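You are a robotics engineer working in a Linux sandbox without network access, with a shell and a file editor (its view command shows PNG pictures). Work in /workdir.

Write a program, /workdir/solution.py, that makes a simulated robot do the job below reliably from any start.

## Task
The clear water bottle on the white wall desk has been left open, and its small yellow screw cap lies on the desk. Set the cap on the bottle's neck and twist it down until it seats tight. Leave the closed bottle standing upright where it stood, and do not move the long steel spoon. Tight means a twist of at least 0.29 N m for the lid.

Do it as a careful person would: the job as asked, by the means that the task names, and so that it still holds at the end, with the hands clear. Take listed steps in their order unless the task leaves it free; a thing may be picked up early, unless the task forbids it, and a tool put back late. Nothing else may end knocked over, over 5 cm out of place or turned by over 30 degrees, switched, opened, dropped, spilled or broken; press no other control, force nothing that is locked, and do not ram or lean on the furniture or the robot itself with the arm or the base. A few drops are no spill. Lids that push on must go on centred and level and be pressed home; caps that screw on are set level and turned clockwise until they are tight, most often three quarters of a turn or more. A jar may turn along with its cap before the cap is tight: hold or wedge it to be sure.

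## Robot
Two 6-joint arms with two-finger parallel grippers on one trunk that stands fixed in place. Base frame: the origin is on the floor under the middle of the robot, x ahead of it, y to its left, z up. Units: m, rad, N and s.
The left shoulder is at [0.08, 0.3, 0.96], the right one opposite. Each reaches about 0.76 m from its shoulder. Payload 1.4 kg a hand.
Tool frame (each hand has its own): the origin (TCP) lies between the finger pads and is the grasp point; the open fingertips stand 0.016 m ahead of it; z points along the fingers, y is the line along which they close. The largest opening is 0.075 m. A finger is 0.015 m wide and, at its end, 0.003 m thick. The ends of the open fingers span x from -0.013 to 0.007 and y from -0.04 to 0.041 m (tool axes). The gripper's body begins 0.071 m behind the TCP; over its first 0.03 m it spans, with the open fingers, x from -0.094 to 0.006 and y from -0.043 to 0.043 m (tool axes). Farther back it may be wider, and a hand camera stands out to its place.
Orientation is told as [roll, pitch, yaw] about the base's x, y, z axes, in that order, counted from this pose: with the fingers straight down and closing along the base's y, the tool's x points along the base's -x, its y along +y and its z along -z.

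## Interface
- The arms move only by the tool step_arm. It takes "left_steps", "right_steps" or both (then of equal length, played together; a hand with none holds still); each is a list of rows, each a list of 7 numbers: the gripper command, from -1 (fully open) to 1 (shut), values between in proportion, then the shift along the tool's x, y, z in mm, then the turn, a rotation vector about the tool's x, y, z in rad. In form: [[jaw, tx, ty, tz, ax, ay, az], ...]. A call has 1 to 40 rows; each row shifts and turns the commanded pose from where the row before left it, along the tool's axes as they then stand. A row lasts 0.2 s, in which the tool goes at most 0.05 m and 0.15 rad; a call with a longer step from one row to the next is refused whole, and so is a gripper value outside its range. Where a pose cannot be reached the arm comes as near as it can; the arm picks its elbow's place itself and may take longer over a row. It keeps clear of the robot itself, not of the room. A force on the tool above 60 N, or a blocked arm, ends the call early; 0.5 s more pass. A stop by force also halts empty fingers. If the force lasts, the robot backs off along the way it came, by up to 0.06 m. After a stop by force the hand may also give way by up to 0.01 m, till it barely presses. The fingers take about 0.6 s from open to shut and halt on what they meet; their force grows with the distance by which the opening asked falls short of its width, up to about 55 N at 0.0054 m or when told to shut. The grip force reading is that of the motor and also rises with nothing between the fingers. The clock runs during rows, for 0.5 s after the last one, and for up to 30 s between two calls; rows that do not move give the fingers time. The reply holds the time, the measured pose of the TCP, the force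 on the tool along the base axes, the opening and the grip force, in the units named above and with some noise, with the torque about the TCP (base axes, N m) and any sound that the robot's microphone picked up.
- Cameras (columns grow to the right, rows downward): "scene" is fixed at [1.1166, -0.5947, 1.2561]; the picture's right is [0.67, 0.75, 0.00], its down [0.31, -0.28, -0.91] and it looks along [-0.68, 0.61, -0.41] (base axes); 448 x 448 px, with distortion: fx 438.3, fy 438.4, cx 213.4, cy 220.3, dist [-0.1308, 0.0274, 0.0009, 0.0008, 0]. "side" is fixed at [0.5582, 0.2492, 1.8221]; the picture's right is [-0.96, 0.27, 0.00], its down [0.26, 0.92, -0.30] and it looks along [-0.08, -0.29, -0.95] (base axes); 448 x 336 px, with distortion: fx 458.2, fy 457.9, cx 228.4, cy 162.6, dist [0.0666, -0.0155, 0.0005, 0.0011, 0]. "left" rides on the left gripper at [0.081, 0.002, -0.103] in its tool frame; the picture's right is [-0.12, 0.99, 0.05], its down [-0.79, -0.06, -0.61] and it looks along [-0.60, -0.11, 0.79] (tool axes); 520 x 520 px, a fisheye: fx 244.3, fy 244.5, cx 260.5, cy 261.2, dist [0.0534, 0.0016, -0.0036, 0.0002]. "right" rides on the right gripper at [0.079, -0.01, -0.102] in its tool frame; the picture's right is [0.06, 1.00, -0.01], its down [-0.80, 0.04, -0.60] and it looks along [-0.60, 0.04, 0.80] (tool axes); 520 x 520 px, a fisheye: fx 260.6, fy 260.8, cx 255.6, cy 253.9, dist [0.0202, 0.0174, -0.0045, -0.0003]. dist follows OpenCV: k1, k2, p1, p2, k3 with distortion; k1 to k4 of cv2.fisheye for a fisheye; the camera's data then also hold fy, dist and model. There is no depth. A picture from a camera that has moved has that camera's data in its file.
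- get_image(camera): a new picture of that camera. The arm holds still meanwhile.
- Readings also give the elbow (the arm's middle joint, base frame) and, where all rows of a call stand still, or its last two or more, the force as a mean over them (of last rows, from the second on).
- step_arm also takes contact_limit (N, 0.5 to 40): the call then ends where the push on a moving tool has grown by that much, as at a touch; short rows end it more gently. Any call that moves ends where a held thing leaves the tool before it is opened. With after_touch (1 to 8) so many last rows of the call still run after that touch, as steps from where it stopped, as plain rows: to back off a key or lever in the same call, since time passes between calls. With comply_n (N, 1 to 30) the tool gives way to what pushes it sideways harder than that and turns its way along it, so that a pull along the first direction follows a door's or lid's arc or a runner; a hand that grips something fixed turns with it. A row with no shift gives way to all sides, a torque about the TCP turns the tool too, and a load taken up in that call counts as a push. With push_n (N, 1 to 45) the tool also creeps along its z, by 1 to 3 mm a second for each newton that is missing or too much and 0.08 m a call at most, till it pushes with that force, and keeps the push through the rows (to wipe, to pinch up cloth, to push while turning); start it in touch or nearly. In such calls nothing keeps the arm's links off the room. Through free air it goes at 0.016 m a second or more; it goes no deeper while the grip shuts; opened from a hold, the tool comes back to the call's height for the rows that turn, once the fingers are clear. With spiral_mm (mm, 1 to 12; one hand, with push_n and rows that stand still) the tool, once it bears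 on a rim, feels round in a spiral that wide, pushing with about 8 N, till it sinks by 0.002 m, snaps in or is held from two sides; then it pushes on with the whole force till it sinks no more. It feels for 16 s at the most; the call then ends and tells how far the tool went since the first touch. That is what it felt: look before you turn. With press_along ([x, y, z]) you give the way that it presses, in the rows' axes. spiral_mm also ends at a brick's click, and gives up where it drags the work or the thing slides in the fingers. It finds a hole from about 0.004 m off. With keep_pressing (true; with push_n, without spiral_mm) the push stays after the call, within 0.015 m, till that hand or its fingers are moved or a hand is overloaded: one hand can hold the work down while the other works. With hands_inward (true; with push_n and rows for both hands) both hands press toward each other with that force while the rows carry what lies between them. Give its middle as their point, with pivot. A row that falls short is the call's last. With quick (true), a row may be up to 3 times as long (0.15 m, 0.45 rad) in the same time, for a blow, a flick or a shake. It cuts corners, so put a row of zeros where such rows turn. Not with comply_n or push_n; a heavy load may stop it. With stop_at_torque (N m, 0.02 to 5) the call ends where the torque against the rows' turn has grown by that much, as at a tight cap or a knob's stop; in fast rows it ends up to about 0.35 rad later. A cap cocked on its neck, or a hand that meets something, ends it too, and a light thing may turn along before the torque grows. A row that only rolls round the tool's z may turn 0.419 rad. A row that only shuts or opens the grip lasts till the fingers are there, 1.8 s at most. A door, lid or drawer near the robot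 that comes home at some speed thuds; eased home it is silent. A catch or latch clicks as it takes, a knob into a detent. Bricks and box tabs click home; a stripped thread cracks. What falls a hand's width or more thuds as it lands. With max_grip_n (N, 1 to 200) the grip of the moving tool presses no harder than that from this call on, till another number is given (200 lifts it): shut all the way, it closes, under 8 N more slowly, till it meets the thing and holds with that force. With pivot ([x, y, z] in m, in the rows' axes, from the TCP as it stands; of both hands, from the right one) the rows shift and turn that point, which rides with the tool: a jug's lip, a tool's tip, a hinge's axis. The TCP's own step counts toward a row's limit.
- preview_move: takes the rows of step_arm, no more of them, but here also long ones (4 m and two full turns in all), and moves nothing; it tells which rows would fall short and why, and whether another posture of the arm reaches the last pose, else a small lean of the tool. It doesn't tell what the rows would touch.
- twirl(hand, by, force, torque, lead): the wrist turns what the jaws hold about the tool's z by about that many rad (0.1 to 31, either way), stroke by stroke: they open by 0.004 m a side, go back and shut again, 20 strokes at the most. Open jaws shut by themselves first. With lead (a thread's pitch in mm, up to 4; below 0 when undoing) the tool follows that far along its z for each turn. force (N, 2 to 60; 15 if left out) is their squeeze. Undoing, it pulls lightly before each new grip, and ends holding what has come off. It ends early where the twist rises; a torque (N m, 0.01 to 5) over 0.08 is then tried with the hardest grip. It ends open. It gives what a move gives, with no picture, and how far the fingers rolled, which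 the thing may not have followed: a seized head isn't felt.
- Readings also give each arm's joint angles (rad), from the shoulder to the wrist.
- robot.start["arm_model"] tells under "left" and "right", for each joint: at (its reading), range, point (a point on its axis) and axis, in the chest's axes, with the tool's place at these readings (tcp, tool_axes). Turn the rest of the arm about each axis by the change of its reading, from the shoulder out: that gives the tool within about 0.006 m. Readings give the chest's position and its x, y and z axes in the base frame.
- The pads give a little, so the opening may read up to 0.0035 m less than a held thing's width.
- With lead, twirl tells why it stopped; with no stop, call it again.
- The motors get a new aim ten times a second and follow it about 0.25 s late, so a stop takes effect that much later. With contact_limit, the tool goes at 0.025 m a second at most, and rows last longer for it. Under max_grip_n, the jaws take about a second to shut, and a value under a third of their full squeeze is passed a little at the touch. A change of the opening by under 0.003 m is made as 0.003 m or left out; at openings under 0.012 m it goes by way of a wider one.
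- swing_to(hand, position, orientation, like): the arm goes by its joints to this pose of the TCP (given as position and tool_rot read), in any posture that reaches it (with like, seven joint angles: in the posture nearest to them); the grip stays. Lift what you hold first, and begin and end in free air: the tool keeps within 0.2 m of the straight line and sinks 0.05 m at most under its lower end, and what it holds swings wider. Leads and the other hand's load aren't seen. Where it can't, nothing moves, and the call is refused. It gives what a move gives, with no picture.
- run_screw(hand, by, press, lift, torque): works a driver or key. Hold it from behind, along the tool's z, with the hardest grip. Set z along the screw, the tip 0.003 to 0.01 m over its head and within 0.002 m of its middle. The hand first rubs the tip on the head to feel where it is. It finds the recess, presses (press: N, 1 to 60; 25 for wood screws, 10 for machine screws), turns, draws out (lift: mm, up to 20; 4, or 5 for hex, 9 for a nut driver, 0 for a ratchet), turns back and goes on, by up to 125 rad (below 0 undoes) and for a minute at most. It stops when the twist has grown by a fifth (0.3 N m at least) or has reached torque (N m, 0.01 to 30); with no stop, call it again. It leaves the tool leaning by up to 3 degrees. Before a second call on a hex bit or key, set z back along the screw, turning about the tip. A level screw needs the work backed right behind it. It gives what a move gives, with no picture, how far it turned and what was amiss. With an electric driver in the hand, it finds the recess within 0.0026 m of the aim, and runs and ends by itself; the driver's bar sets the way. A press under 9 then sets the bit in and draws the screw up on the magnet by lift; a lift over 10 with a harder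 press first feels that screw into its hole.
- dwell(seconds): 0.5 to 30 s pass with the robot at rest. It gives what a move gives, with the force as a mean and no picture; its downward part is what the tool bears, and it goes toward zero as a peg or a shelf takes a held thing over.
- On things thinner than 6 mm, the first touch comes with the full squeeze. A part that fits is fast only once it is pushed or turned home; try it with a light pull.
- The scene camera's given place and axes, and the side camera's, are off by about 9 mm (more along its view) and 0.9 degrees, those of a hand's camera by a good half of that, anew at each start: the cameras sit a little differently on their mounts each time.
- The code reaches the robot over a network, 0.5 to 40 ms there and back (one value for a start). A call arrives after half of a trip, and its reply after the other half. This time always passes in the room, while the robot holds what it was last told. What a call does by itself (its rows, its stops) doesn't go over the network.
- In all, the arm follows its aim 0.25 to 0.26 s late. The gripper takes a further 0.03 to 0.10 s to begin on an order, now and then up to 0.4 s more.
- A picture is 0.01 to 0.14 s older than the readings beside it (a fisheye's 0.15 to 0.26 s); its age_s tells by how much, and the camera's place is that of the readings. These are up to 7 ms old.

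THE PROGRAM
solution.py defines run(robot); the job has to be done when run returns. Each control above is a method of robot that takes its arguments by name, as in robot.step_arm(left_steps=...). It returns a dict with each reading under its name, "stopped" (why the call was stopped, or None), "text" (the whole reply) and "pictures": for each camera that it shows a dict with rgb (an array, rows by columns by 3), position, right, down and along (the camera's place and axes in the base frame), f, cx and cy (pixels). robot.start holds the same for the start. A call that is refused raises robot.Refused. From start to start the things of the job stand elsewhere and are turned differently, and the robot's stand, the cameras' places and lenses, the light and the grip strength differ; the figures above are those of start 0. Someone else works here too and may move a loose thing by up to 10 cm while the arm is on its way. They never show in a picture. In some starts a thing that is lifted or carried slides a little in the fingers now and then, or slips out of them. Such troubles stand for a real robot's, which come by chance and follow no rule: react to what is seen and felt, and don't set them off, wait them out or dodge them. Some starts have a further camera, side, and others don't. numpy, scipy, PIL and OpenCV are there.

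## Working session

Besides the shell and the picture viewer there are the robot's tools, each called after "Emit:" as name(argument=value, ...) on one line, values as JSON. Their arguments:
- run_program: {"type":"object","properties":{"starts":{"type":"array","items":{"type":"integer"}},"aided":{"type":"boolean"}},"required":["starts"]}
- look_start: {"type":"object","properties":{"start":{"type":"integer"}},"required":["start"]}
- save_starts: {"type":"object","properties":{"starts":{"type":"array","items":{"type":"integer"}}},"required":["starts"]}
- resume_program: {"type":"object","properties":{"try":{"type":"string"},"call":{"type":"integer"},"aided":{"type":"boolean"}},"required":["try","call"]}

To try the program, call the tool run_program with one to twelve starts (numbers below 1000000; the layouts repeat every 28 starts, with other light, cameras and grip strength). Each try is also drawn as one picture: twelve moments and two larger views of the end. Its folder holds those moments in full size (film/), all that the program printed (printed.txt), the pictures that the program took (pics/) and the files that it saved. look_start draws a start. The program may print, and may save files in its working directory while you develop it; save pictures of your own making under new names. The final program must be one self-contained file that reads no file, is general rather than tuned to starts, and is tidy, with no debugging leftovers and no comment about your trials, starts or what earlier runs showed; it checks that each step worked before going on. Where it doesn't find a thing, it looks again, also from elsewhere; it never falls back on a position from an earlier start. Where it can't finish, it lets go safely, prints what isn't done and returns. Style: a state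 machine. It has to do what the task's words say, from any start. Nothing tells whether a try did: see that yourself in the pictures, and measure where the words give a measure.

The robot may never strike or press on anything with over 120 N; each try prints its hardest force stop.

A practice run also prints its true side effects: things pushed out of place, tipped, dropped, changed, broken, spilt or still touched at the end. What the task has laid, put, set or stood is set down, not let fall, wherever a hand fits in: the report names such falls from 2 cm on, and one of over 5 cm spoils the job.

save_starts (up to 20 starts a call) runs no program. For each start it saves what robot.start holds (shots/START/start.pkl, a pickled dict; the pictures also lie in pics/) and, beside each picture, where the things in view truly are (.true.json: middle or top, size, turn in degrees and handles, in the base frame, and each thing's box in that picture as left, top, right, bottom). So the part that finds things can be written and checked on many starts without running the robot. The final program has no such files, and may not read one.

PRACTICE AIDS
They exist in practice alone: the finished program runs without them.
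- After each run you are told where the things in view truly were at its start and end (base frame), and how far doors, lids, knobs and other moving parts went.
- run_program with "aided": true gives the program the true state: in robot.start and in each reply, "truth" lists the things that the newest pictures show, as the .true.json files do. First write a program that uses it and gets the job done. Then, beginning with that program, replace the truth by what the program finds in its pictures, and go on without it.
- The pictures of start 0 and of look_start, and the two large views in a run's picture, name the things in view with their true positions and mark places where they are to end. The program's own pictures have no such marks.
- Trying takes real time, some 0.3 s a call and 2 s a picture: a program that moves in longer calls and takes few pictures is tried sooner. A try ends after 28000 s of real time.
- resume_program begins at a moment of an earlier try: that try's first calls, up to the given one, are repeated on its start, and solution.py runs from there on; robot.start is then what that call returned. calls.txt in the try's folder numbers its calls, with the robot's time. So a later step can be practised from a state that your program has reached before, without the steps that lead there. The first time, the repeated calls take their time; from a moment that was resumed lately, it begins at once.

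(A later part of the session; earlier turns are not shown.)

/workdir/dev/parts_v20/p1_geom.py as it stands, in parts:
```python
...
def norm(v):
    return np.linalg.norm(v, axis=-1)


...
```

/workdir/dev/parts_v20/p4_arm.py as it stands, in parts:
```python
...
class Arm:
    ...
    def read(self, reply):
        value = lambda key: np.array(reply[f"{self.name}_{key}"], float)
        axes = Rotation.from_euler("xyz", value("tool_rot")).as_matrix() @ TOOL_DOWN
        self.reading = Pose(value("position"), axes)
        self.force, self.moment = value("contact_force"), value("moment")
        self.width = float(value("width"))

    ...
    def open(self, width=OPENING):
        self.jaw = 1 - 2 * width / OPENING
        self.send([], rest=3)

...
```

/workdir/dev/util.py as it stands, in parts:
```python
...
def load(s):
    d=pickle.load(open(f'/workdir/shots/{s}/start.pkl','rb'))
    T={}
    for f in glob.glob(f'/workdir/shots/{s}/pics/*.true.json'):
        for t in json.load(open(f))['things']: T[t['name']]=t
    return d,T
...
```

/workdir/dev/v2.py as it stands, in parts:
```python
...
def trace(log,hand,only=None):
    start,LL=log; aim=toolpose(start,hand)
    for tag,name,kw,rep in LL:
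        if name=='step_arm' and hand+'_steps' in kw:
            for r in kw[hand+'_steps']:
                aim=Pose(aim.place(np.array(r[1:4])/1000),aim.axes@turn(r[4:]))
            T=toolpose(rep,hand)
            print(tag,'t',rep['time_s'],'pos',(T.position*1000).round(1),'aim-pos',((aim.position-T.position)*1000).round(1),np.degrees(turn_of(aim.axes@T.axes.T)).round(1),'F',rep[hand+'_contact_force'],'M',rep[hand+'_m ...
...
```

```bash
cd /workdir && f=$(grep -l "19.3, -9.6" runs/039_*/trace.txt); echo $f; grep -n -B30 -A12 "19.3, -9.6, 13.8\]$" $f | cut -c1-150; for d in runs/039_*/; do echo $d $(grep gauge $d/trace.txt | sed 's/.*b\[[^]]*\] t\([0-9]*\).*/\1/' | sort -n | uniq -c | awk '{printf "%s:%s ",$2,$1}'); done
```

```text
runs/039_start542679/trace.txt
223-  level -4.3 -4.3
224-seat_many
225-    in hand [-1.0, -0.0, -0.3] 0.92 [-3.5, 1.4] 0.0303
226-    shares 0.92 0.97 0.7 0.62 [-3.5, 1.4] [-2.3, 1.1] [-0.8, 2.0, 36.8]
227-  gauge [-0.2, 1.7, 36.2] T: b[398.0, 261.0, 838.0] t0 y12.0 | lid[0.0, 2.0, 38.5] t3 y-55.0
228-      nudge 3 [0.4, -0.2, -0.4]
229-    in hand [-0.8, 0.0, -0.5] 0.89 [-1.9, 1.0] 0.0303
230-    shares 0.89 0.95 0.76 0.68 [-1.9, 1.0] [1.0, 1.6] [-1.4, -0.4, 26.5]
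231-  gauge [-0.8, -0.8, 25.7] T: b[398.0, 261.0, 838.0] t0 y12.0 | lid[-1.0, -1.0, 27.5] t1 y-55.0
232-      nudge 4 [-0.3, 0.1, -1.8]
233-    in hand [-1.0, -0.0, -0.4] 0.95 [-1.6, 1.0] 0.0303
234-    shares 0.95 0.96 0.77 0.6 [-1.6, 1.0] [-2.3, -2.0] [-0.6, -0.3, 27.4]
235-  gauge [0.2, -0.8, 26.9] T: b[398.0, 261.0, 838.0] t0 y12.0 | lid[0.0, -1.0, 28.5] t1 y-55.0
236-      nudge 0 [-2.4, 0.9, -7.3]
237-    in hand [-0.9, 0.0, -0.0] 0.9 [-0.4, 1.5] 0.0303
238-    shares 0.9 0.88 0.81 0.77 [-0.4, 1.5] [1.8, 1.8] [1.8, -1.2, 10.8]
239-  gauge [0.3, -0.2, 11.7] T: b[398.0, 260.0, 839.0] t1 y10.0 | lid[2.0, 0.0, 13.5] t1 y-55.0
240-TRIAL [0, 0.3, -0.8, 26.9, 0.3, -0.2, 11.7]
241-      nudge 4 [2.8, -1.6, -0.7]
242-    in hand [-0.8, 0.0, -0.5] 0.92 [-2.1, 1.3] 0.0303
243-    shares 0.92 0.44 0.75 0.34 [-2.1, 1.3] [0.3, 1.9] [-7.4, 14.0, 25.0]
244-  gauge [-7.4, 14.0, 25.0] T: b[383.0, 263.0, 838.0] t0 y10.0 | lid[13.0, -1.0, 27.5] t2 y-55.0
245-      nudge 6 [-0.0, -0.2, -0.5]
246-    in hand [-0.7, 0.1, -0.9] 0.92 [-3.2, 1.6] 0.0303
247-    shares 0.92 0.48 0.78 0.3 [-3.2, 1.6] [-2.4, 2.2] [-0.4, 0.4, 24.3]
248-  gauge [-0.4, 0.4, 24.3] T: b[383.0, 263.0, 838.0] t0 y10.0 | lid[20.0, -14.0, 26.5] t3 y-57.0
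249-      nudge 0 [-6.2, 1.4, -14.1]
250-    in hand [-0.7, 0.0, -0.7] 0.9 [-2.3, 1.8] 0.0303
251-    shares 0.9 0.66 0.81 0.88 [-2.3, 1.8] [-1.2, 2.4] [3.0, -1.4, 15.1]
252-  gauge [18.0, -11.8, 13.8] T: b[387.0, 262.0, 839.0] t2 y11.0 | lid[23.0, -14.0, 20.5] t2 y-57.0
253:TRIAL [-0.9, -0.4, 0.3, 24.3, 19.3, -9.6, 13.8]
254-      nudge 2 [-13.2, 10.9, 1.6]
255-    in hand [-0.7, 0.0, -0.8] 0.9 [-3.3, 1.4] 0.0303
256-    shares 0.9 0.36 0.77 0.77 [-3.3, 1.4] [-1.0, 2.1] [9.7, -10.1, 21.9]
257-  gauge [14.9, -13.6, 24.1] T: b[384.0, 263.0, 838.0] t0 y11.0 | lid[19.0, -14.0, 29.5] t3 y-57.0
258-      nudge 2 [-0.1, -0.4, -0.7]
259-    in hand [-0.8, 0.1, -0.6] 0.9 [-0.7, 1.3] 0.0303
260-    shares 0.9 0.96 0.74 0.7 [-0.7, 1.3] [1.1, 1.8] [2.1, -1.8, 30.6]
261-  gauge [2.1, -1.8, 30.3] T: b[384.0, 263.0, 838.0] t0 y11.0 | lid[2.0, -2.0, 31.5] t1 y-55.0
262-      nudge 4 [0.3, -0.0, 1.4]
263-    in hand [-1.0, 0.0, 0.0] 0.92 [0.5, 1.3] 0.0303
264-    shares 0.92 0.95 0.73 0.7 [0.5, 1.3] [3.0, 1.4] [-2.4, 0.1, 23.9]
265-  gauge [-2.4, 0.1, 23.8] T: b[384.0, 263.0, 838.0] t0 y11.0 | lid[-3.0, 0.0, 25.5] t2 y-55.0
runs/039_start106/ 0:54 1:2 2:6 3:6 6:1 7:1
runs/039_start123/ 0:71 1:3 2:8 3:2
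runs/039_start542679/ 0:39 1:6 2:8 3:2
runs/039_start590507/ 0:53 1:6 3:1
runs/039_start726889/ 0:48 1:7 2:2 3:1
runs/039_start81/ 0:49 1:7 2:5 3:1
runs/039_start84/ 0:46 1:9 2:7
runs/039_start859820/ 0:49 1:8 2:7 3:1 5:1 6:1 11:1 12:1 13:2 14:1 15:2 16:1
```

```bash
cd /workdir && sed -n 335,382p runs/039_start123/trace.txt | cut -c1-170; grep -n "ON_RIM\b.*=\|SET_ON.*=" dev/parts/p5*.py; grep -n -A8 "def straight_path\|def eased" dev/parts/p1_geom.py
```

```text
    in hand [4.0, -0.4, 3.7] 0.82 [4.1, 1.6] 0.0304
    shares 0.82 0.93 0.77 0.96 [4.1, 1.6] [2.3, -0.0] [-5.5, -0.0, 22.2]
  gauge [-3.8, -1.2, 22.8] T: b[434.0, 261.0, 838.0] t0 y9.0 | lid[-4.0, -1.0, 22.5] t5 y-62.0
      nudge 9 [0.1, 0.1, 1.4]
    in hand [3.9, -0.4, 3.8] 0.89 [3.6, 1.9] 0.0304
    shares 0.89 0.93 0.79 0.97 [3.6, 1.9] [3.2, 1.2] [-3.7, 1.2, 22.5]
  gauge [-2.7, 0.6, 23.4] T: b[434.0, 261.0, 838.0] t0 y9.0 | lid[-3.0, 0.0, 22.5] t5 y-61.0
      nudge 2 [0.3, -0.1, 0.7]
    in hand [3.9, -0.4, 3.8] 0.92 [3.4, 1.9] 0.0304
    shares 0.92 0.92 0.62 0.96 [3.4, 1.9] [3.5, 2.1] [-3.2, 1.4, 23.0]
  gauge [0.0, -1.0, 22.6] T: b[434.0, 261.0, 838.0] t0 y9.0 | lid[-2.0, 0.0, 23.5] t5 y-61.0
      nudge 9 [1.9, 0.0, 0.3]
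    in hand [3.8, -0.5, 3.9] 0.9 [3.8, 1.9] 0.0304
    shares 0.9 0.95 0.78 0.9 [3.8, 1.9] [4.5, 3.1] [-5.8, 1.7, 23.8]
  gauge [-5.6, 1.8, 25.4] T: b[434.0, 261.0, 838.0] t0 y9.0 | lid[-6.0, 2.0, 24.5] t5 y-61.0
      nudge 9 [1.2, -0.2, 1.8]
    in hand [3.9, -0.4, 3.8] 0.89 [4.0, 2.0] 0.0304
    shares 0.89 0.92 0.62 0.95 [4.0, 2.0] [4.1, 5.0] [-4.3, 1.3, 22.1]
  gauge [-1.2, -1.1, 21.9] T: b[434.0, 261.0, 838.0] t0 y9.0 | lid[-3.0, 0.0, 22.5] t5 y-61.0
      nudge 9 [-0.5, 0.2, 0.1]
    in hand [3.9, -0.4, 3.8] 0.92 [3.6, 1.9] 0.0304
    shares 0.92 0.93 0.85 0.99 [3.6, 1.9] [3.9, 2.1] [-3.4, 1.9, 23.4]
  gauge [-3.5, 2.1, 24.9] T: b[434.0, 261.0, 838.0] t0 y9.0 | lid[-3.0, 2.0, 24.5] t5 y-61.0
seat_cap
    in hand [3.9, -0.4, 3.8] 0.92 [3.6, 1.9] 0.0304
    shares 0.92 0.93 0.82 0.96 [3.6, 1.9] [4.2, 2.8] [-4.6, 2.8, 24.1]
  gauge [-3.1, 1.8, 24.9] T: b[434.0, 261.0, 838.0] t0 y9.0 | lid[-3.0, 2.0, 24.5] t5 y-61.0
      nudge 2 [-0.0, 0.3, -1.6]
    in hand [3.9, -0.4, 3.8] 0.86 [2.9, 2.1] 0.0304
    shares 0.86 0.9 0.86 0.97 [2.9, 2.1] [3.2, 1.6] [-1.8, 1.6, 25.2]
  gauge [-0.1, 0.4, 25.8] T: b[434.0, 261.0, 838.0] t0 y9.0 | lid[0.0, 1.0, 25.5] t4 y-62.0
      nudge 0 [-4.3, 1.0, -10.7]
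    in hand [4.0, -0.4, 3.7] 0.88 [3.6, 1.5] 0.0304
    shares 0.88 0.89 0.86 0.85 [3.6, 1.5] [3.2, 0.6] [1.6, -1.1, 12.8]
  gauge [-0.1, 0.5, 15.2] T: b[436.0, 261.0, 839.0] t1 y9.0 | lid[2.0, 0.0, 14.5] t5 y-62.0
hold_bottle
  body [-9.6, 10.6, 1.5] 0.64 [0.6, -0.4]
  body [-1.8, 2.1, 5.7] 0.64 [1.4, -0.9]
  body [-2.9, 2.9, -4.2] 0.48 [0.0, 0.0]
  body [-2.3, -2.1, -4.9] 0.48 [0.0, 0.0]
  miss [3.4, 1.5, 1.6]
  width 0.0609 T: b[439.0, 271.0, 840.0] t4 y9.0 | lid[7.0, -2.0, 13.5] t4 y-61.0
twist
  twist 11 5 16 22 17 11 18 | 14.2 [7.6, 9.2, -1.2] 0.0304 T: b[439.0, 272.0, 840.0] t4 y9.0 | lid[7.0, -2.0, 13.5] t4 y-79.0
regrip
  cap [5.6, 9.4, 7.8] 0.96 [3.1, 0.3]
  miss [-2.6, 5.0, 3.7]
      nudge 5 [1.0, 0.3, -0.1]
12:ON_RIM, SET_ON, SCREWED_ON = MOUTH + CAP.height / 2, 0.0132, 0.011      # of the cap's middle
75:def eased(rows):
76-    """Shares of a way that takes so many rows at full speed, with a gentle start and end."""
77-    paces = [0.5] + [1.0] * int(np.ceil(max(rows - 1.4, 0))) + [0.6, 0.3] if rows > 0.5 else [1.0]
78-    return np.cumsum(paces) / np.sum(paces)
79-
80-
81:def straight_path(start, end, step=0.02, swing=0.08):
82-    shift, rotation = end.position - start.position, turn_of(end.axes @ start.axes.T)
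83-    return [Pose(start.position + shift * t, turn(rotation * t) @ start.axes)
84-            for t in eased(rows_between(start, end, step, swing))]
```

```bash
cd /workdir && f=runs/039_start859820/trace.txt; n=$(grep -n "gauge.*\] t\(5\|6\|11\) y" $f | head -1 | cut -d: -f1); n=$(grep -n "T: b\[[^]]*\] t\(5\|6\|1[0-9]\) " $f | head -1 | cut -d: -f1); sed -n "$((n-22)),$((n+50))p" $f | grep -v "in hand" | cut -c1-150
```

```text
    shares 0.86 0.95 0.86 0.9 [4.6, 0.9] [4.8, -1.0] [-3.2, -2.2, 25.1]
  gauge [-1.0, 0.1, 24.8] T: b[429.0, -148.0, 848.0] t0 y-41.0 | lid[-1.0, 1.0, 23.5] t5 y-38.0
      nudge 9 [1.0, 1.1, 1.4]
    shares 0.9 0.93 0.84 0.86 [4.8, 0.6] [6.6, -2.8] [-2.3, -1.5, 22.6]
  gauge [-1.2, -0.5, 22.9] T: b[429.0, -148.0, 848.0] t0 y-41.0 | lid[-1.0, 0.0, 21.5] t5 y-38.0
      nudge 7 [-0.5, 0.3, 0.6]
    shares 0.9 1.0 0.81 0.88 [4.0, 0.2] [5.7, -1.3] [0.0, -1.8, 22.7]
  gauge [0.4, -1.7, 23.6] T: b[429.0, -148.0, 848.0] t0 y-41.0 | lid[1.0, -1.0, 22.5] t5 y-38.0
      nudge 3 [-0.2, 0.4, 0.2]
    shares 0.86 0.95 0.87 0.9 [4.2, 0.6] [5.0, -1.9] [-1.3, -1.1, 24.0]
  gauge [-0.2, -0.0, 24.3] T: b[429.0, -148.0, 848.0] t0 y-41.0 | lid[0.0, 1.0, 23.5] t4 y-38.0
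      nudge 0 [-5.5, -1.3, -17.8]
    shares 0.81 0.85 0.81 0.9 [4.2, 0.6] [4.9, -2.1] [1.6, 2.1, 18.7]
  gauge [0.6, 0.7, 20.6] T: b[431.0, -147.0, 848.0] t1 y-41.0 | lid[4.0, 1.0, 21.5] t4 y-38.0
      nudge 0 [-12.9, -3.8, -16.7]
    shares 0.84 0.75 0.83 0.33 [3.3, 0.2] [4.6, -4.0] [5.3, 6.6, 15.3]
  gauge [5.3, 6.6, 15.3] T: b[438.0, -145.0, 849.0] t5 y-41.0 | lid[10.0, 4.0, 21.5] t3 y-38.0
      nudge 0 [-5.5, -3.5, -11.6]
    shares 0.85 0.7 0.83 0.36 [2.3, -0.8] [3.6, -4.2] [8.2, 10.4, 13.1]
  gauge [8.2, 10.4, 13.1] T: b[440.0, -144.0, 850.0] t6 y-41.0 | lid[13.0, 6.0, 20.5] t3 y-38.0
      nudge 0 [-14.1, -5.6, -9.2]
    shares 0.85 0.58 0.89 0.21 [0.1, -1.5] [-0.1, -3.7] [14.8, 18.7, 8.8]
  gauge [14.8, 18.7, 8.8] T: b[448.0, -141.0, 850.0] t11 y-41.0 | lid[19.0, 8.0, 21.5] t3 y-38.0
      nudge 0 [-2.7, -1.4, -4.6]
    shares 0.78 0.58 0.89 0.22 [-0.2, -1.6] [-0.5, -2.7] [16.2, 20.5, 7.7]
  gauge [16.2, 20.5, 7.7] T: b[449.0, -140.0, 850.0] t12 y-41.0 | lid[21.0, 9.0, 21.5] t4 y-37.0
      nudge 0 [-3.1, -1.6, -3.0]
    shares 0.84 0.53 0.53 0.0 [-0.6, -2.0] [-3.1, -7.9] [17.8, 23.1, 6.5]
  gauge [17.8, 23.1, 6.5] T: b[451.0, -139.0, 850.0] t13 y-42.0 | lid[23.0, 10.0, 21.5] t4 y-37.0
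      nudge 0 [-1.5, -1.2, -2.5]
    shares 0.84 0.53 0.52 0.16 [-0.6, -2.1] [8.6, 3.8] [18.3, 24.3, 6.0]
  gauge [18.3, 24.3, 6.0] T: b[452.0, -139.0, 850.0] t13 y-42.0 | lid[24.0, 11.0, 21.5] t4 y-37.0
      nudge 0 [-2.3, -1.5, -1.4]
    shares 0.82 0.49 0.52 0.0 [-0.8, -2.4] [-7.2, -4.5] [19.6, 26.1, 5.0]
  gauge [19.6, 26.1, 5.0] T: b[453.0, -138.0, 850.0] t14 y-42.0 | lid[25.0, 11.0, 21.5] t5 y-37.0
      nudge 0 [-3.0, -1.3, -0.5]
    shares 0.86 0.45 0.59 0.0 [-1.3, -2.5] [-2.7, -4.9] [20.6, 28.6, 4.1]
  gauge [20.6, 28.6, 4.1] T: b[455.0, -137.0, 850.0] t15 y-42.0 | lid[26.0, 11.0, 20.5] t5 y-37.0
      nudge 0 [0.0, 0.0, 0.1]
    shares 0.86 0.44 0.67 0.0 [-1.3, -2.6] [-2.6, -4.9] [20.6, 28.6, 4.1]
  gauge [20.6, 28.6, 4.1] T: b[455.0, -137.0, 850.0] t15 y-42.0 | lid[25.0, 11.0, 19.5] t5 y-37.0
      nudge 0 [0.0, 0.0, 0.1]
    shares 0.82 0.48 0.64 0.0 [-0.4, -2.1] [-2.8, -4.9] [20.5, 28.3, 3.5]
  gauge [20.5, 28.3, 3.5] T: b[456.0, -137.0, 850.0] t16 y-42.0 | lid[24.0, 9.0, 14.5] t4 y-37.0
      nudge 0 [13.2, 5.0, 1.5]
    shares 0.52 0.18 0.7 0.15 [7.2, -0.2] [14.1, -2.1] [4.6, 25.4, 2.7]
TROUBLE the bottle is not where it was T: b[447.0, -140.0, 850.0] t11 y-41.0 | lid[19.0, 7.0, 13.5] t19 y-39.0
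recover
      nudge 2 [2.7, 2.4, 0.3]
survey
 sight right 0 [410.7, -155.0, 937.4] 0.73 False None
 sight left 0 [400.8, -155.3, 931.4] 0.58 False None
 sight right 1 [416.9, -156.6, 939.2] 0.76 False None
 sight right 2 [408.7, -146.8, 935.5] 0.64 False None
study
  bottle [-3.7, 2.2, -0.8] 0.7 [-0.3, 0.0] False T: b[411.0, -152.0, 848.0] t0 y-40.0 | lid[-63.0, -14.0, 109.5] t22 y-72.0
plan
```

```bash
cd /workdir; grep -n -A22 "^def fit_ring" dev/parts/p5_things.py; python3 - <<'E'
import glob,re,numpy as np
rows=[]
for f in sorted(glob.glob('runs/*/trace.txt')):
    run=int(f.split('/')[1][:3])
    if run<16: continue
    L=open(f).read().split('\n'); state=None
    for i,l in enumerate(L):
        if re.match(r'^[a-z_]+$',l): state=l
        if l.startswith('    shares') and L[i+1].startswith('  gauge') and 'lid[' in L[i+1]:
            sh=[float(x) for x in l.split()[1:5]]
            near=eval(l[l.rindex('['):])
            g=L[i+1]; off=eval(g[g.index('['):g.index(']')+1])
            m=re.search(r'b(\[.*?\]) t(\d+).*lid(\[.*?\]) t(\d+)',g)
            if not m: continue
            pressed = 'nudge 0' in L[i-2]
            rows.append((f.split('/')[1],state,sh,near,off,int(m.group(2)),eval(m.group(3)),pressed))
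print(len(rows))
one=[r for r in rows if min(r[2][2:])<=0.6]
print('near only',len(one))
import collections
print(collections.Counter(r[0] for r in one))
S=np.array([r[2] for r in rows]); print(np.percentile(S,[0.5,1,2,5,25,50],axis=0))
for r in one:
    if r[0]!='039_start859820': print(r[0],r[1],r[2],r[4],r[5],r[6],'P' if r[7] else '')
import pickle; pickle.dump(rows,open('/tmp/rows.pkl','wb'))
E
```

```text
55:def fit_ring(picture, guess, cap, radius):
56-    """The ring under a cap. Close under it only its lower edge shows, which doesn't tell how far it is."""
57-    pixels, normals = picture.contour(*CAP.outline(picture.position, cap.point, cap.axis), cap.point)
58-    hull = cv2.convexHull(np.rint(pixels + 1.5 * normals).astype(np.int32))
59-    image = cv2.fillConvexPoly(yellow_near(picture, guess), hull, 0)
60-    if cap.point[2] - guess[2] < MOUTH + 0.009:
61-        puck, depths, depth = RING._replace(arc=rad(80)), (1.0,), 1e-5
62-    else:
63-        puck, depths, depth = RING, RING_DEPTHS, 0.02
64-    start = seek_puck(picture, image, RING, guess, UP, radius, depths)
65-    return fit_puck(picture, image, puck, start, UP, (3, 3, 2, 2), depth=depth)
66-
67-
68-def label_match(picture, rings, axis, tilts):
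69-    """For each place of the ring and tilt of the bottle: how well label and water match, up to 1."""
70-    sight = picture.position - rings.mean(0)
71-    front = unit(sight - axis * (sight @ axis))
72-    side = np.cross(axis, front)
73-    graze = np.arccos(min(BODY_RADIUS / (sight @ front), 0.9))
74-    rotations = turn(tilts).transpose(0, 2, 1)
75-
76-    def fall(image, points, tangents, inside):
77-        points, tangents, inside = (np.atleast_2d(v) @ rotations for v in (points, tangents, inside))
964
near only 70
Counter({'021_start179': 37, '039_start859820': 12, '039_start123': 7, '039_start106': 5, '039_start542679': 5, '017_start81': 2, '035_start542679': 1, '039_start81': 1})
[[0.6163  0.47445 0.42    0.1304 ]
 [0.6526  0.53    0.45    0.2489 ]
 [0.73    0.59    0.49    0.5278 ]
 [0.78    0.73    0.6015  0.7    ]
 [0.86    0.9     0.75    0.84   ]
 [0.9     0.95    0.8     0.9    ]]
017_start81 seat_cap [0.89, 0.99, 0.7, 0.58] [3.4, -1.3, 19.9] 0 [3.0, -1.0, 21.5] P
017_start81 seat_cap [0.93, 0.97, 0.7, 0.55] [2.2, -0.3, 22.0] 0 [3.0, -1.0, 22.5] 
021_start179 seat_cap [0.85, 0.55, 0.42, 0.84] [10.7, -1.8, 31.5] 0 [6.0, 0.0, 34.5] 
021_start179 seat_cap [0.86, 0.89, 0.44, 0.68] [-5.6, 0.7, 28.0] 0 [-5.0, 1.0, 29.5] 
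021_start179 seat_cap [0.9, 0.73, 0.48, 0.88] [-0.5, 2.6, 26.4] 0 [1.0, 2.0, 27.5] 
021_start179 seat_cap [0.81, 0.59, 0.47, 0.89] [-1.1, 2.7, 24.9] 0 [1.0, 2.0, 26.5] 
021_start179 seat_cap [0.89, 0.63, 0.49, 0.85] [-0.6, -0.2, 25.0] 0 [2.0, -2.0, 25.5] 
021_start179 seat_cap [0.67, 0.67, 0.42, 0.89] [5.0, -1.7, 24.8] 1 [9.0, -4.0, 24.5] P
021_start179 seat_cap [0.89, 0.59, 0.52, 0.85] [2.2, -0.8, 23.9] 0 [6.0, -5.0, 23.5] 
021_start179 seat_cap [0.88, 0.58, 0.48, 0.89] [13.0, -7.5, 21.0] 0 [5.0, -4.0, 23.5] 
021_start179 seat_cap [0.88, 0.77, 0.53, 0.7] [-4.4, -5.1, 25.4] 0 [-6.0, -2.0, 27.5] 
021_start179 seat_cap [0.78, 0.78, 0.56, 0.77] [-2.5, 2.4, 26.2] 0 [-2.0, 3.0, 27.5] 
021_start179 seat_cap [0.82, 0.68, 0.55, 0.74] [-1.1, 3.7, 24.8] 0 [1.0, 3.0, 26.5] 
021_start179 seat_cap [0.88, 0.68, 0.56, 0.7] [-1.1, 1.0, 25.8] 0 [2.0, -1.0, 26.5] 
021_start179 seat_cap [0.82, 0.6, 0.55, 0.88] [-0.5, 1.9, 25.6] 0 [4.0, -1.0, 25.5] 
021_start179 seat_cap [0.92, 0.67, 0.41, 0.88] [1.5, -0.3, 24.2] 0 [5.0, -3.0, 24.5] 
021_start179 seat_cap [0.92, 0.58, 0.49, 0.88] [13.2, -7.4, 20.9] 0 [4.0, -3.0, 23.5] 
021_start179 seat_cap [0.92, 0.86, 0.44, 0.77] [-0.3, -6.6, 24.8] 0 [-2.0, -4.0, 26.5] 
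021_start179 seat_cap [0.81, 0.67, 0.48, 0.79] [-4.8, 3.9, 25.4] 0 [-3.0, 3.0, 25.5] 
021_start179 seat_cap [0.78, 0.62, 0.44, 0.86] [-0.4, 1.5, 25.6] 0 [2.0, 0.0, 26.5] 
021_start179 seat_cap [0.88, 0.6, 0.56, 0.9] [-1.9, 2.5, 25.7] 0 [3.0, -1.0, 25.5] 
021_start179 seat_cap [0.86, 0.59, 0.46, 0.88] [1.4, -0.4, 24.2] 0 [5.0, -4.0, 23.5] 
021_start179 seat_cap [0.66, 0.45, 0.53, 0.86] [11.6, -4.3, 22.6] 0 [5.0, -4.0, 23.5] 
021_start179 seat_cap [0.88, 0.84, 0.42, 0.89] [-6.9, -1.7, 24.7] 0 [-7.0, 0.0, 25.5] 
021_start179 seat_cap [0.78, 0.7, 0.49, 0.92] [-1.8, 2.2, 25.5] 0 [0.0, 1.0, 26.5] 
021_start179 seat_cap [0.78, 0.63, 0.42, 0.6] [-1.9, 2.7, 25.1] 1 [1.0, 0.0, 25.5] 
021_start179 seat_cap [0.67, 0.63, 0.48, 0.96] [0.1, -0.4, 25.5] 0 [4.0, -3.0, 25.5] 
021_start179 seat_cap [0.68, 0.58, 0.45, 0.92] [13.6, -8.4, 21.7] 2 [9.0, -5.0, 24.5] P
021_start179 seat_cap [0.84, 0.68, 0.49, 0.63] [-0.2, 0.8, 24.8] 2 [2.0, 1.0, 24.5] 
021_start179 seat_cap [0.9, 0.68, 0.51, 0.89] [2.2, -1.7, 24.2] 1 [5.0, -2.0, 24.5] P
021_start179 seat_cap [0.86, 0.58, 0.51, 0.85] [-0.6, 1.1, 24.7] 1 [4.0, -1.0, 24.5] 
021_start179 seat_cap [0.9, 0.67, 0.49, 0.81] [0.6, 0.5, 24.4] 1 [5.0, -2.0, 24.5] 
021_start179 seat_cap [0.93, 0.62, 0.45, 0.97] [-1.8, 1.3, 25.0] 2 [8.0, -2.0, 24.5] P
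021_start179 seat_cap [0.86, 0.74, 0.48, 0.96] [-10.5, 8.1, 27.3] 2 [10.0, -3.0, 24.5] 
021_start179 seat_cap [0.78, 0.73, 0.54, 0.99] [6.7, -1.9, 22.4] 5 [17.0, -8.0, 24.5] 
021_start179 seat_cap [0.77, 0.73, 0.51, 1.0] [9.5, -2.6, 23.9] 2 [16.0, -7.0, 25.5] 
021_start179 seat_cap [0.75, 0.7, 0.52, 0.88] [3.7, 0.9, 25.8] 0 [9.0, -4.0, 26.5] 
021_start179 seat_cap [0.89, 0.56, 0.41, 0.85] [-13.8, 7.1, 27.8] 0 [5.0, -5.0, 25.5] 
021_start179 seat_cap [0.78, 0.75, 0.45, 0.96] [8.4, -2.9, 24.6] 1 [17.0, -11.0, 25.5] 
035_start542679 seat_cap [0.93, 0.92, 0.83, 0.37] [-6.3, 3.1, 27.8] 0 [0.0, -2.0, 25.5] 
039_start106 seat_many [0.92, 0.9, 0.84, 0.38] [8.9, 8.3, 27.7] 0 [16.0, 1.0, 25.5] 
039_start106 seat_many [0.88, 0.95, 0.81, 0.26] [3.1, 5.1, 24.8] 0 [13.0, 3.0, 25.5] 
039_start106 seat_many [0.62, 0.92, 0.75, 0.19] [3.0, 3.7, 26.1] 0 [10.0, -2.0, 23.5] 
039_start106 seat_many [0.6, 0.89, 0.81, 0.23] [1.0, -1.4, 24.8] 0 [6.0, -6.0, 21.5] 
039_start106 seat_many [0.82, 0.9, 0.58, 0.81] [-2.2, 0.1, 23.7] 0 [0.0, -2.0, 23.5] 
039_start123 seat_many [0.86, 0.88, 0.59, 0.86] [0.9, 5.7, 23.5] 1 [9.0, 4.0, 24.5] 
039_start123 seat_many [0.92, 0.95, 0.54, 0.96] [-5.2, 0.1, 23.3] 0 [-5.0, 1.0, 24.5] 
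039_start123 seat_many [0.96, 0.93, 0.6, 0.89] [-3.9, 2.0, 24.1] 0 [-4.0, 3.0, 25.5] 
039_start123 seat_many [0.85, 0.93, 0.59, 0.84] [-2.3, 2.7, 25.5] 0 [-2.0, 3.0, 26.5] 
039_start123 seat_many [0.95, 0.95, 0.59, 0.81] [-4.0, 1.9, 24.2] 0 [-4.0, 3.0, 25.5] 
039_start123 seat_many [0.95, 0.93, 0.56, 0.92] [-1.9, 1.4, 23.1] 0 [-1.0, 1.0, 23.5] 
039_start123 seat_many [0.96, 0.96, 0.58, 0.92] [-2.9, 1.0, 23.3] 0 [-1.0, 0.0, 23.5] 
039_start542679 seat_many [0.95, 0.96, 0.77, 0.6] [0.2, -0.8, 26.9] 0 [0.0, -1.0, 28.5] 
039_start542679 seat_many [0.92, 0.44, 0.75, 0.34] [-7.4, 14.0, 25.0] 0 [13.0, -1.0, 27.5] 
039_start542679 seat_many [0.92, 0.48, 0.78, 0.3] [-0.4, 0.4, 24.3] 0 [20.0, -14.0, 26.5] 
039_start542679 seat_cap [0.92, 0.88, 0.73, 0.58] [-0.3, 1.3, 24.7] 0 [1.0, 1.0, 25.5] 
039_start542679 seat_cap [0.89, 0.93, 0.7, 0.55] [-0.7, 0.2, 24.9] 0 [0.0, -1.0, 25.5] 
039_start81 seat_many [0.93, 0.92, 0.85, 0.36] [8.3, 4.7, 27.4] 0 [12.0, 0.0, 24.5] 
```

```bash
cd /workdir && sed -n 28,54p dev/parts/p5_things.py; python3 - <<'E'
import glob,re,numpy as np
def tr(l):
    m=re.search(r'b(\[.*?\]) t(\d+)',l); return (np.array(eval(m.group(1))),int(m.group(2))) if m else None
out=[]
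for f in sorted(glob.glob('runs/*/trace.txt')):
    run=int(f.split('/')[1][:3])
    if run<16: continue
    L=open(f).read().split('\n'); state=None; last=None; tw=[]; g=None
    for i,l in enumerate(L):
        if re.match(r'^[a-z_]+$',l): state=l
        t=tr(l)
        if t is None: continue
        if state=='hold_bottle' and 'width' in l and last is not None: g=(int(np.linalg.norm(t[0]-last[0])),last[1],t[1])
        if state=='twist': tw.append(t[1])
        last=t
    if g: out.append('%s d%d t%d>%d max%d'%(f.split('/')[1].replace('_start',':'),*g,max(tw or [0])))
for i in range(0,len(out),4): print(' | '.join(out[i:i+4]))
E
```

```text
        start = seek_puck(picture, picture.tint, CAP, guess, axis, radius, depths)
        rough = fit_puck(picture, picture.tint, CAP, start, axis, (4, 3), depth=depth)
        fits.append(fit_puck(picture, picture.rgb, CAP, rough.point, axis, (3, 2, 2), tilt=rad(8)))
    return max(fits, key=lambda fit: fit.share)


def over_ring(top):
    return (top.height - RING.height) / 2


def yellow_near(picture, point):
    """The picture's yellowness. Glare whitens yellow: what outshines a point's surroundings next to it counts too."""
    scale = picture.scale(point)
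    around = picture.project(point) + 0.035 * scale * level(rad(np.arange(0, 360, 6)))[:, :2]
    bright, yellow = (np.percentile(sample(image, around), 65) for image in (picture.bright, picture.yellow))
    glare = (picture.bright - bright - 12) / max(255 - bright, 75)
    return np.clip(yellow + 115 * glare, picture.yellow, ndimage.maximum_filter(picture.yellow, int(0.03 * scale) + 1))


def fit_top(picture, guess, top, reach):
    """The ring within `reach` of a guess, where the bottle's top is RING, LOOSE or CLOSED."""
    image, rise = yellow_near(picture, guess), over_ring(top) * UP
    start = seek_puck(picture, image, top, guess + rise, UP, reach * picture.scale(guess), RING_DEPTHS, sides=3)
    fit = fit_puck(picture, image, top, start, UP, (3, 3, 2, 2))
    return fit._replace(point=fit.point - rise)


016:60 d0 t1>1 max1 | 016:61 d0 t2>2 max2 | 016:65 d1 t0>0 max1 | 016:66 d1 t2>2 max2
016:67 d0 t2>2 max2 | 016:68 d0 t2>2 max1 | 017:70 d0 t1>1 max1 | 017:71 d0 t1>1 max1
017:72 d0 t2>2 max1 | 017:73 d0 t2>2 max1 | 017:74 d0 t2>2 max2 | 017:75 d1 t1>1 max1
017:76 d0 t2>2 max1 | 017:77 d0 t1>1 max1 | 017:78 d1 t0>0 max1 | 017:81 d1 t1>1 max1
017:82 d1 t1>1 max2 | 017:83 d1 t2>1 max1 | 018:101 d1 t1>1 max2 | 018:105 d1 t1>1 max1
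018:106 d1 t0>0 max1 | 018:108 d0 t0>0 max1 | 018:112 d0 t2>2 max2 | 018:114 d0 t2>2 max2
018:123 d0 t0>0 max2 | 018:136 d0 t1>1 max1 | 018:84 d0 t1>1 max1 | 018:86 d1 t1>1 max2
018:87 d0 t2>2 max2 | 018:95 d0 t2>2 max2 | 020:140 d1 t1>1 max1 | 020:142 d1 t0>0 max0
020:151 d0 t1>1 max1 | 020:156 d0 t1>1 max1 | 020:161 d0 t1>1 max0 | 021:168 d0 t0>0 max1
021:170 d0 t5>5 max5 | 021:179 d0 t1>1 max1 | 021:187 d1 t1>1 max0 | 021:189 d2 t0>0 max2
022:169 d1 t0>0 max1 | 022:187 d1 t0>0 max1 | 022:192 d0 t0>0 max0 | 022:217 d0 t0>0 max1
028:1401 d0 t1>1 max2 | 028:1403 d0 t1>1 max2 | 028:1406 d1 t1>1 max1 | 028:1408 d0 t0>0 max1
028:1409 d0 t1>1 max2 | 028:1412 d1 t1>0 max1 | 028:1414 d1 t0>0 max1 | 028:1415 d1 t0>0 max1
028:1416 d0 t1>1 max1 | 028:1422 d1 t0>0 max1 | 028:1423 d1 t1>1 max1 | 028:1426 d1 t1>1 max2
034:112 d0 t1>1 max1 | 034:1412 d1 t1>1 max2 | 034:542679 d1 t0>0 max1 | 034:66 d1 t1>1 max2
034:830835 d0 t0>0 max1 | 035:101 d0 t0>0 max2 | 035:1423 d1 t2>2 max1 | 035:168569 d0 t1>1 max1
035:542679 d1 t1>1 max1 | 035:545531 d4 t0>1 max1 | 035:971864 d1 t1>1 max1 | 039:106 d1 t0>0 max7
039:123 d1 t0>0 max4 | 039:542679 d0 t2>2 max2 | 039:590507 d0 t3>2 max2 | 039:726889 d1 t3>3 max3
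039:81 d0 t1>1 max3 | 039:84 d0 t2>2 max2 | 039:859820 d0 t3>3 max3
```

```bash
cd /workdir && cat dev/lib.py | head -60; ls runs/039_start123 runs/039_start123/pics | head -30; grep -n "class Spy" -A45 solution.py dev/*.py | head -80 | cut -c1-170
```

```text
from util import *
import glob
for _f in sorted(glob.glob('/workdir/dev/parts/p*.py')): exec(compile(open(_f).read(),_f,'exec'))
def draw(P,pts,im,k,col=(0,0,255)):
    for u in P.project(pts).reshape(-1,3-1): cv2.circle(im,tuple(np.round((u+.5)*k-.5).astype(int)),1,col,-1)
def big(P,k): return cv2.resize(P.rgb[...,::-1].astype(np.uint8),None,fx=k,fy=k,interpolation=cv2.INTER_CUBIC)
def crop(im,c,w,h,flip=True):
    im=cv2.copyMakeBorder(im,h,h,w,w,0); x,y=np.clip(np.round(c).astype(int),0,[im.shape[1]-2*w,im.shape[0]-2*h])
    o=im[y+h-h//2:y+h+h//2,x+w-w//2:x+w+w//2]
    return np.ascontiguousarray(o[::-1,::-1] if flip else o)
def toolpose(rep,h): return Pose(np.array(rep[h+'_position']),Rotation.from_euler('xyz',rep[h+'_tool_rot']).as_matrix()@TOOL_DOWN)
def calibrated(log):
    """yields tag,cam,Picture(calibrated),tool pose,reply"""
    start=log[0]; cal={}
    for tag,c,p,last,rep in pics(log):
        if c not in('left','right'): yield tag,c,Picture(p),None,rep; continue
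        if c not in cal:
            P0=Picture(start['pictures'][c]); T0=toolpose(start,c); cal[c]=(P0,T0,mount_error(P0,T0,edges_of(P0)))
        P0,T0,m=cal[c]
        P=Picture(p); T=pose_holding(P.position,T0.local(P0.position),P.axes@P0.axes.T@T0.axes); P.position+=T.axes@m
        yield tag,c,P,T,rep
def true0(log,name):
    for x in log[0].get('truth',[]):
        if x['name']==name: return np.array(x['centre'])
np.set_printoptions(suppress=True,linewidth=200)
def mm(v): return np.round(np.asarray(v)*1000,1).tolist()
def dg(v): return np.round(np.degrees(v),1).tolist()
def truth0(log,name):
    for rep in [log[0]]+[x[3] for x in log[1]]:
        for x in rep.get('truth',[]):
            if x['name']==name: return np.array(x['centre'])
def bottle_pts(b):
    a=np.linspace(0,2*np.pi,24)[:,None]; e=tipping(b.axis).T
    c=np.cos(a)*e[0]+np.sin(a)*e[1]
    return np.concatenate([b.at(h)+r*c for h,r in ((0,0.016),(WATER,0.031),(LABEL_TOP,0.032),(LABEL_FOOT,0.032),(FOOT,0.032))])
def filepic(run,s,name):
    f=f'/workdir/runs/{run:03d}_start{s}/pics/{name}'
    d=json.load(open(f+'.json')); d['rgb']=cv2.imread(f+'.png')[...,::-1]
    return Picture(d)
runs/039_start123:
calls.txt
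film
film.png
part0000.pkl
part0040.pkl
part0080.pkl
part0120.pkl
part0160.pkl
part0200.pkl
part0240.pkl
part0280.pkl
part0320.pkl
part0360.pkl
part0400.pkl
part0440.pkl
part0480.pkl
part0520.pkl
part0560.pkl
part0600.pkl
part0640.pkl
part0680.pkl
part0720.pkl
part0760.pkl
part0800.pkl
part0840.pkl
pics
printed.txt
solution.py
trace.txt
dev/logwrap.py:4:class Spy:
dev/logwrap.py-5-    """Dev only: logs every call."""
dev/logwrap.py-6-    def __init__(s, robot):
dev/logwrap.py-7-        s._r = robot; s.start = robot.start; s.Refused = robot.Refused; s.log = []; s.tag = ''
dev/logwrap.py-8-    def __getattr__(s, name):
dev/logwrap.py-9-        f = getattr(s._r, name)
dev/logwrap.py-10-        def call(**kw):
dev/logwrap.py-11-            rep = f(**kw); s.log.append((s.tag, name, kw, rep)); return rep
dev/logwrap.py-12-        return call
dev/logwrap.py-13-    def save(s):
dev/logwrap.py-14-        for i in range(0, len(s.log) + 1, 40):
dev/logwrap.py-15-            _pk.dump((s.start if i == 0 else None, s.log[i:i + 40]), open('part%04d.pkl' % i, 'wb'))
dev/logwrap.py-16-    def truth(s):
dev/logwrap.py-17-        T = {t['name']: t for t in s.start.get('truth', [])}
dev/logwrap.py-18-        for _, _, _, rep in s.log:
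dev/logwrap.py-19-            T.update({t['name']: t for t in rep.get('truth', [])})
dev/logwrap.py-20-        return T
dev/logwrap.py-21-def mm(v): return np.round(np.asarray(v)*1000,1).tolist()
dev/logwrap.py-22-def dg(v): return np.round(np.degrees(v),1).tolist()
dev/logwrap.py-23-def D(*a):
dev/logwrap.py-24-    with open('trace.txt','a') as f: print(*a,file=f)
dev/logwrap.py-25-def truth_line(robot):
dev/logwrap.py-26-    T=robot.truth()
dev/logwrap.py-27-    if 'lid' not in T or 'water bottle' not in T: return ''
dev/logwrap.py-28-    l,b=T['lid'],T['water bottle']; d=np.array(l['centre'])-b['centre']
dev/logwrap.py-29-    return 'T: b%s t%s y%s | lid%s t%s y%s'%(mm(b['centre']),b.get('tilt'),b.get('yaw'),mm(d-[0,0,0.0925]),l.get('tilt'),l.get('yaw'))
```

```bash
cd /workdir && cat > dev/t90.py <<'E'
import pickle,glob,numpy as np,cv2
ims=[];n=0;seen=False
for f in sorted(glob.glob('/workdir/runs/039_start123/part*.pkl')):
    for tag,name,kw,rep in pickle.load(open(f,'rb'))[1]:
        if tag=='recover' and seen: break
        if tag in('hold_bottle','twist','regrip'):
            seen=True
            T={t['name']:t for t in rep.get('truth',[])}
            b=T.get('water bottle')
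            if tag=='hold_bottle' or name=='get_image':
                print(tag,name,[k for k in kw if 'steps' in k] or kw, b and (b['centre'],b.get('tilt')), rep.get('left_position'),rep.get('right_position'),rep.get('right_contact_force'))
            if name=='get_image' and len(ims)<8: ims.append(cv2.resize(rep['pictures'][kw['camera']]['rgb'][::-1,::-1,::-1].copy(),(390,390)))
    else: continue
    break
while len(ims)<8: ims.append(0*ims[0])
cv2.imwrite('/tmp/v90.png',np.vstack([np.hstack(ims[:4]),np.hstack(ims[4:])]))
E
python3 dev/t90.py
```

```text
hold_bottle step_arm ['right_steps'] ([0.436, 0.261, 0.839], 1) [0.4354, 0.2637, 0.9707] [0.3844, 0.1991, 0.8633] [-0.9, -0.6, 1.5]
hold_bottle get_image {'camera': 'right'} ([0.436, 0.261, 0.839], 1) None None None
hold_bottle step_arm ['right_steps'] ([0.436, 0.261, 0.839], 1) [0.4354, 0.2637, 0.9707] [0.404, 0.2493, 0.8607] [-2.6, -4.7, 1.8]
hold_bottle get_image {'camera': 'right'} ([0.436, 0.261, 0.839], 1) None None None
hold_bottle step_arm ['right_steps'] ([0.436, 0.261, 0.839], 1) [0.4353, 0.2636, 0.9707] [0.4254, 0.2834, 0.8534] [-2.5, -5.5, 1.7]
hold_bottle get_image {'camera': 'right'} ([0.436, 0.261, 0.839], 1) None None None
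hold_bottle step_arm ['right_steps'] ([0.443, 0.27, 0.839], 1) [0.4414, 0.2718, 0.9704] [0.4378, 0.303, 0.8502] [-5.0, -9.3, 3.3]
hold_bottle get_image {'camera': 'right'} ([0.443, 0.27, 0.839], 1) None None None
hold_bottle step_arm ['right_steps'] ([0.443, 0.27, 0.839], 1) [0.4414, 0.2717, 0.9704] [0.4387, 0.3026, 0.8507] [-1.0, -1.6, 1.7]
hold_bottle step_arm ['right_steps'] ([0.439, 0.271, 0.84], 4) [0.4425, 0.2715, 0.971] [0.4414, 0.2999, 0.8492] [-1.5, -3.8, 0.1]
regrip get_image {'camera': 'left'} ([0.439, 0.272, 0.84], 3) None None None
regrip get_image {'camera': 'left'} ([0.439, 0.272, 0.84], 4) None None None
regrip get_image {'camera': 'left'} ([0.439, 0.271, 0.84], 4) None None None
regrip get_image {'camera': 'left'} ([0.439, 0.272, 0.84], 4) None None None
regrip get_image {'camera': 'left'} ([0.435, 0.274, 0.841], 8) None None None
regrip get_image {'camera': 'left'} ([0.435, 0.274, 0.841], 8) None None None
```

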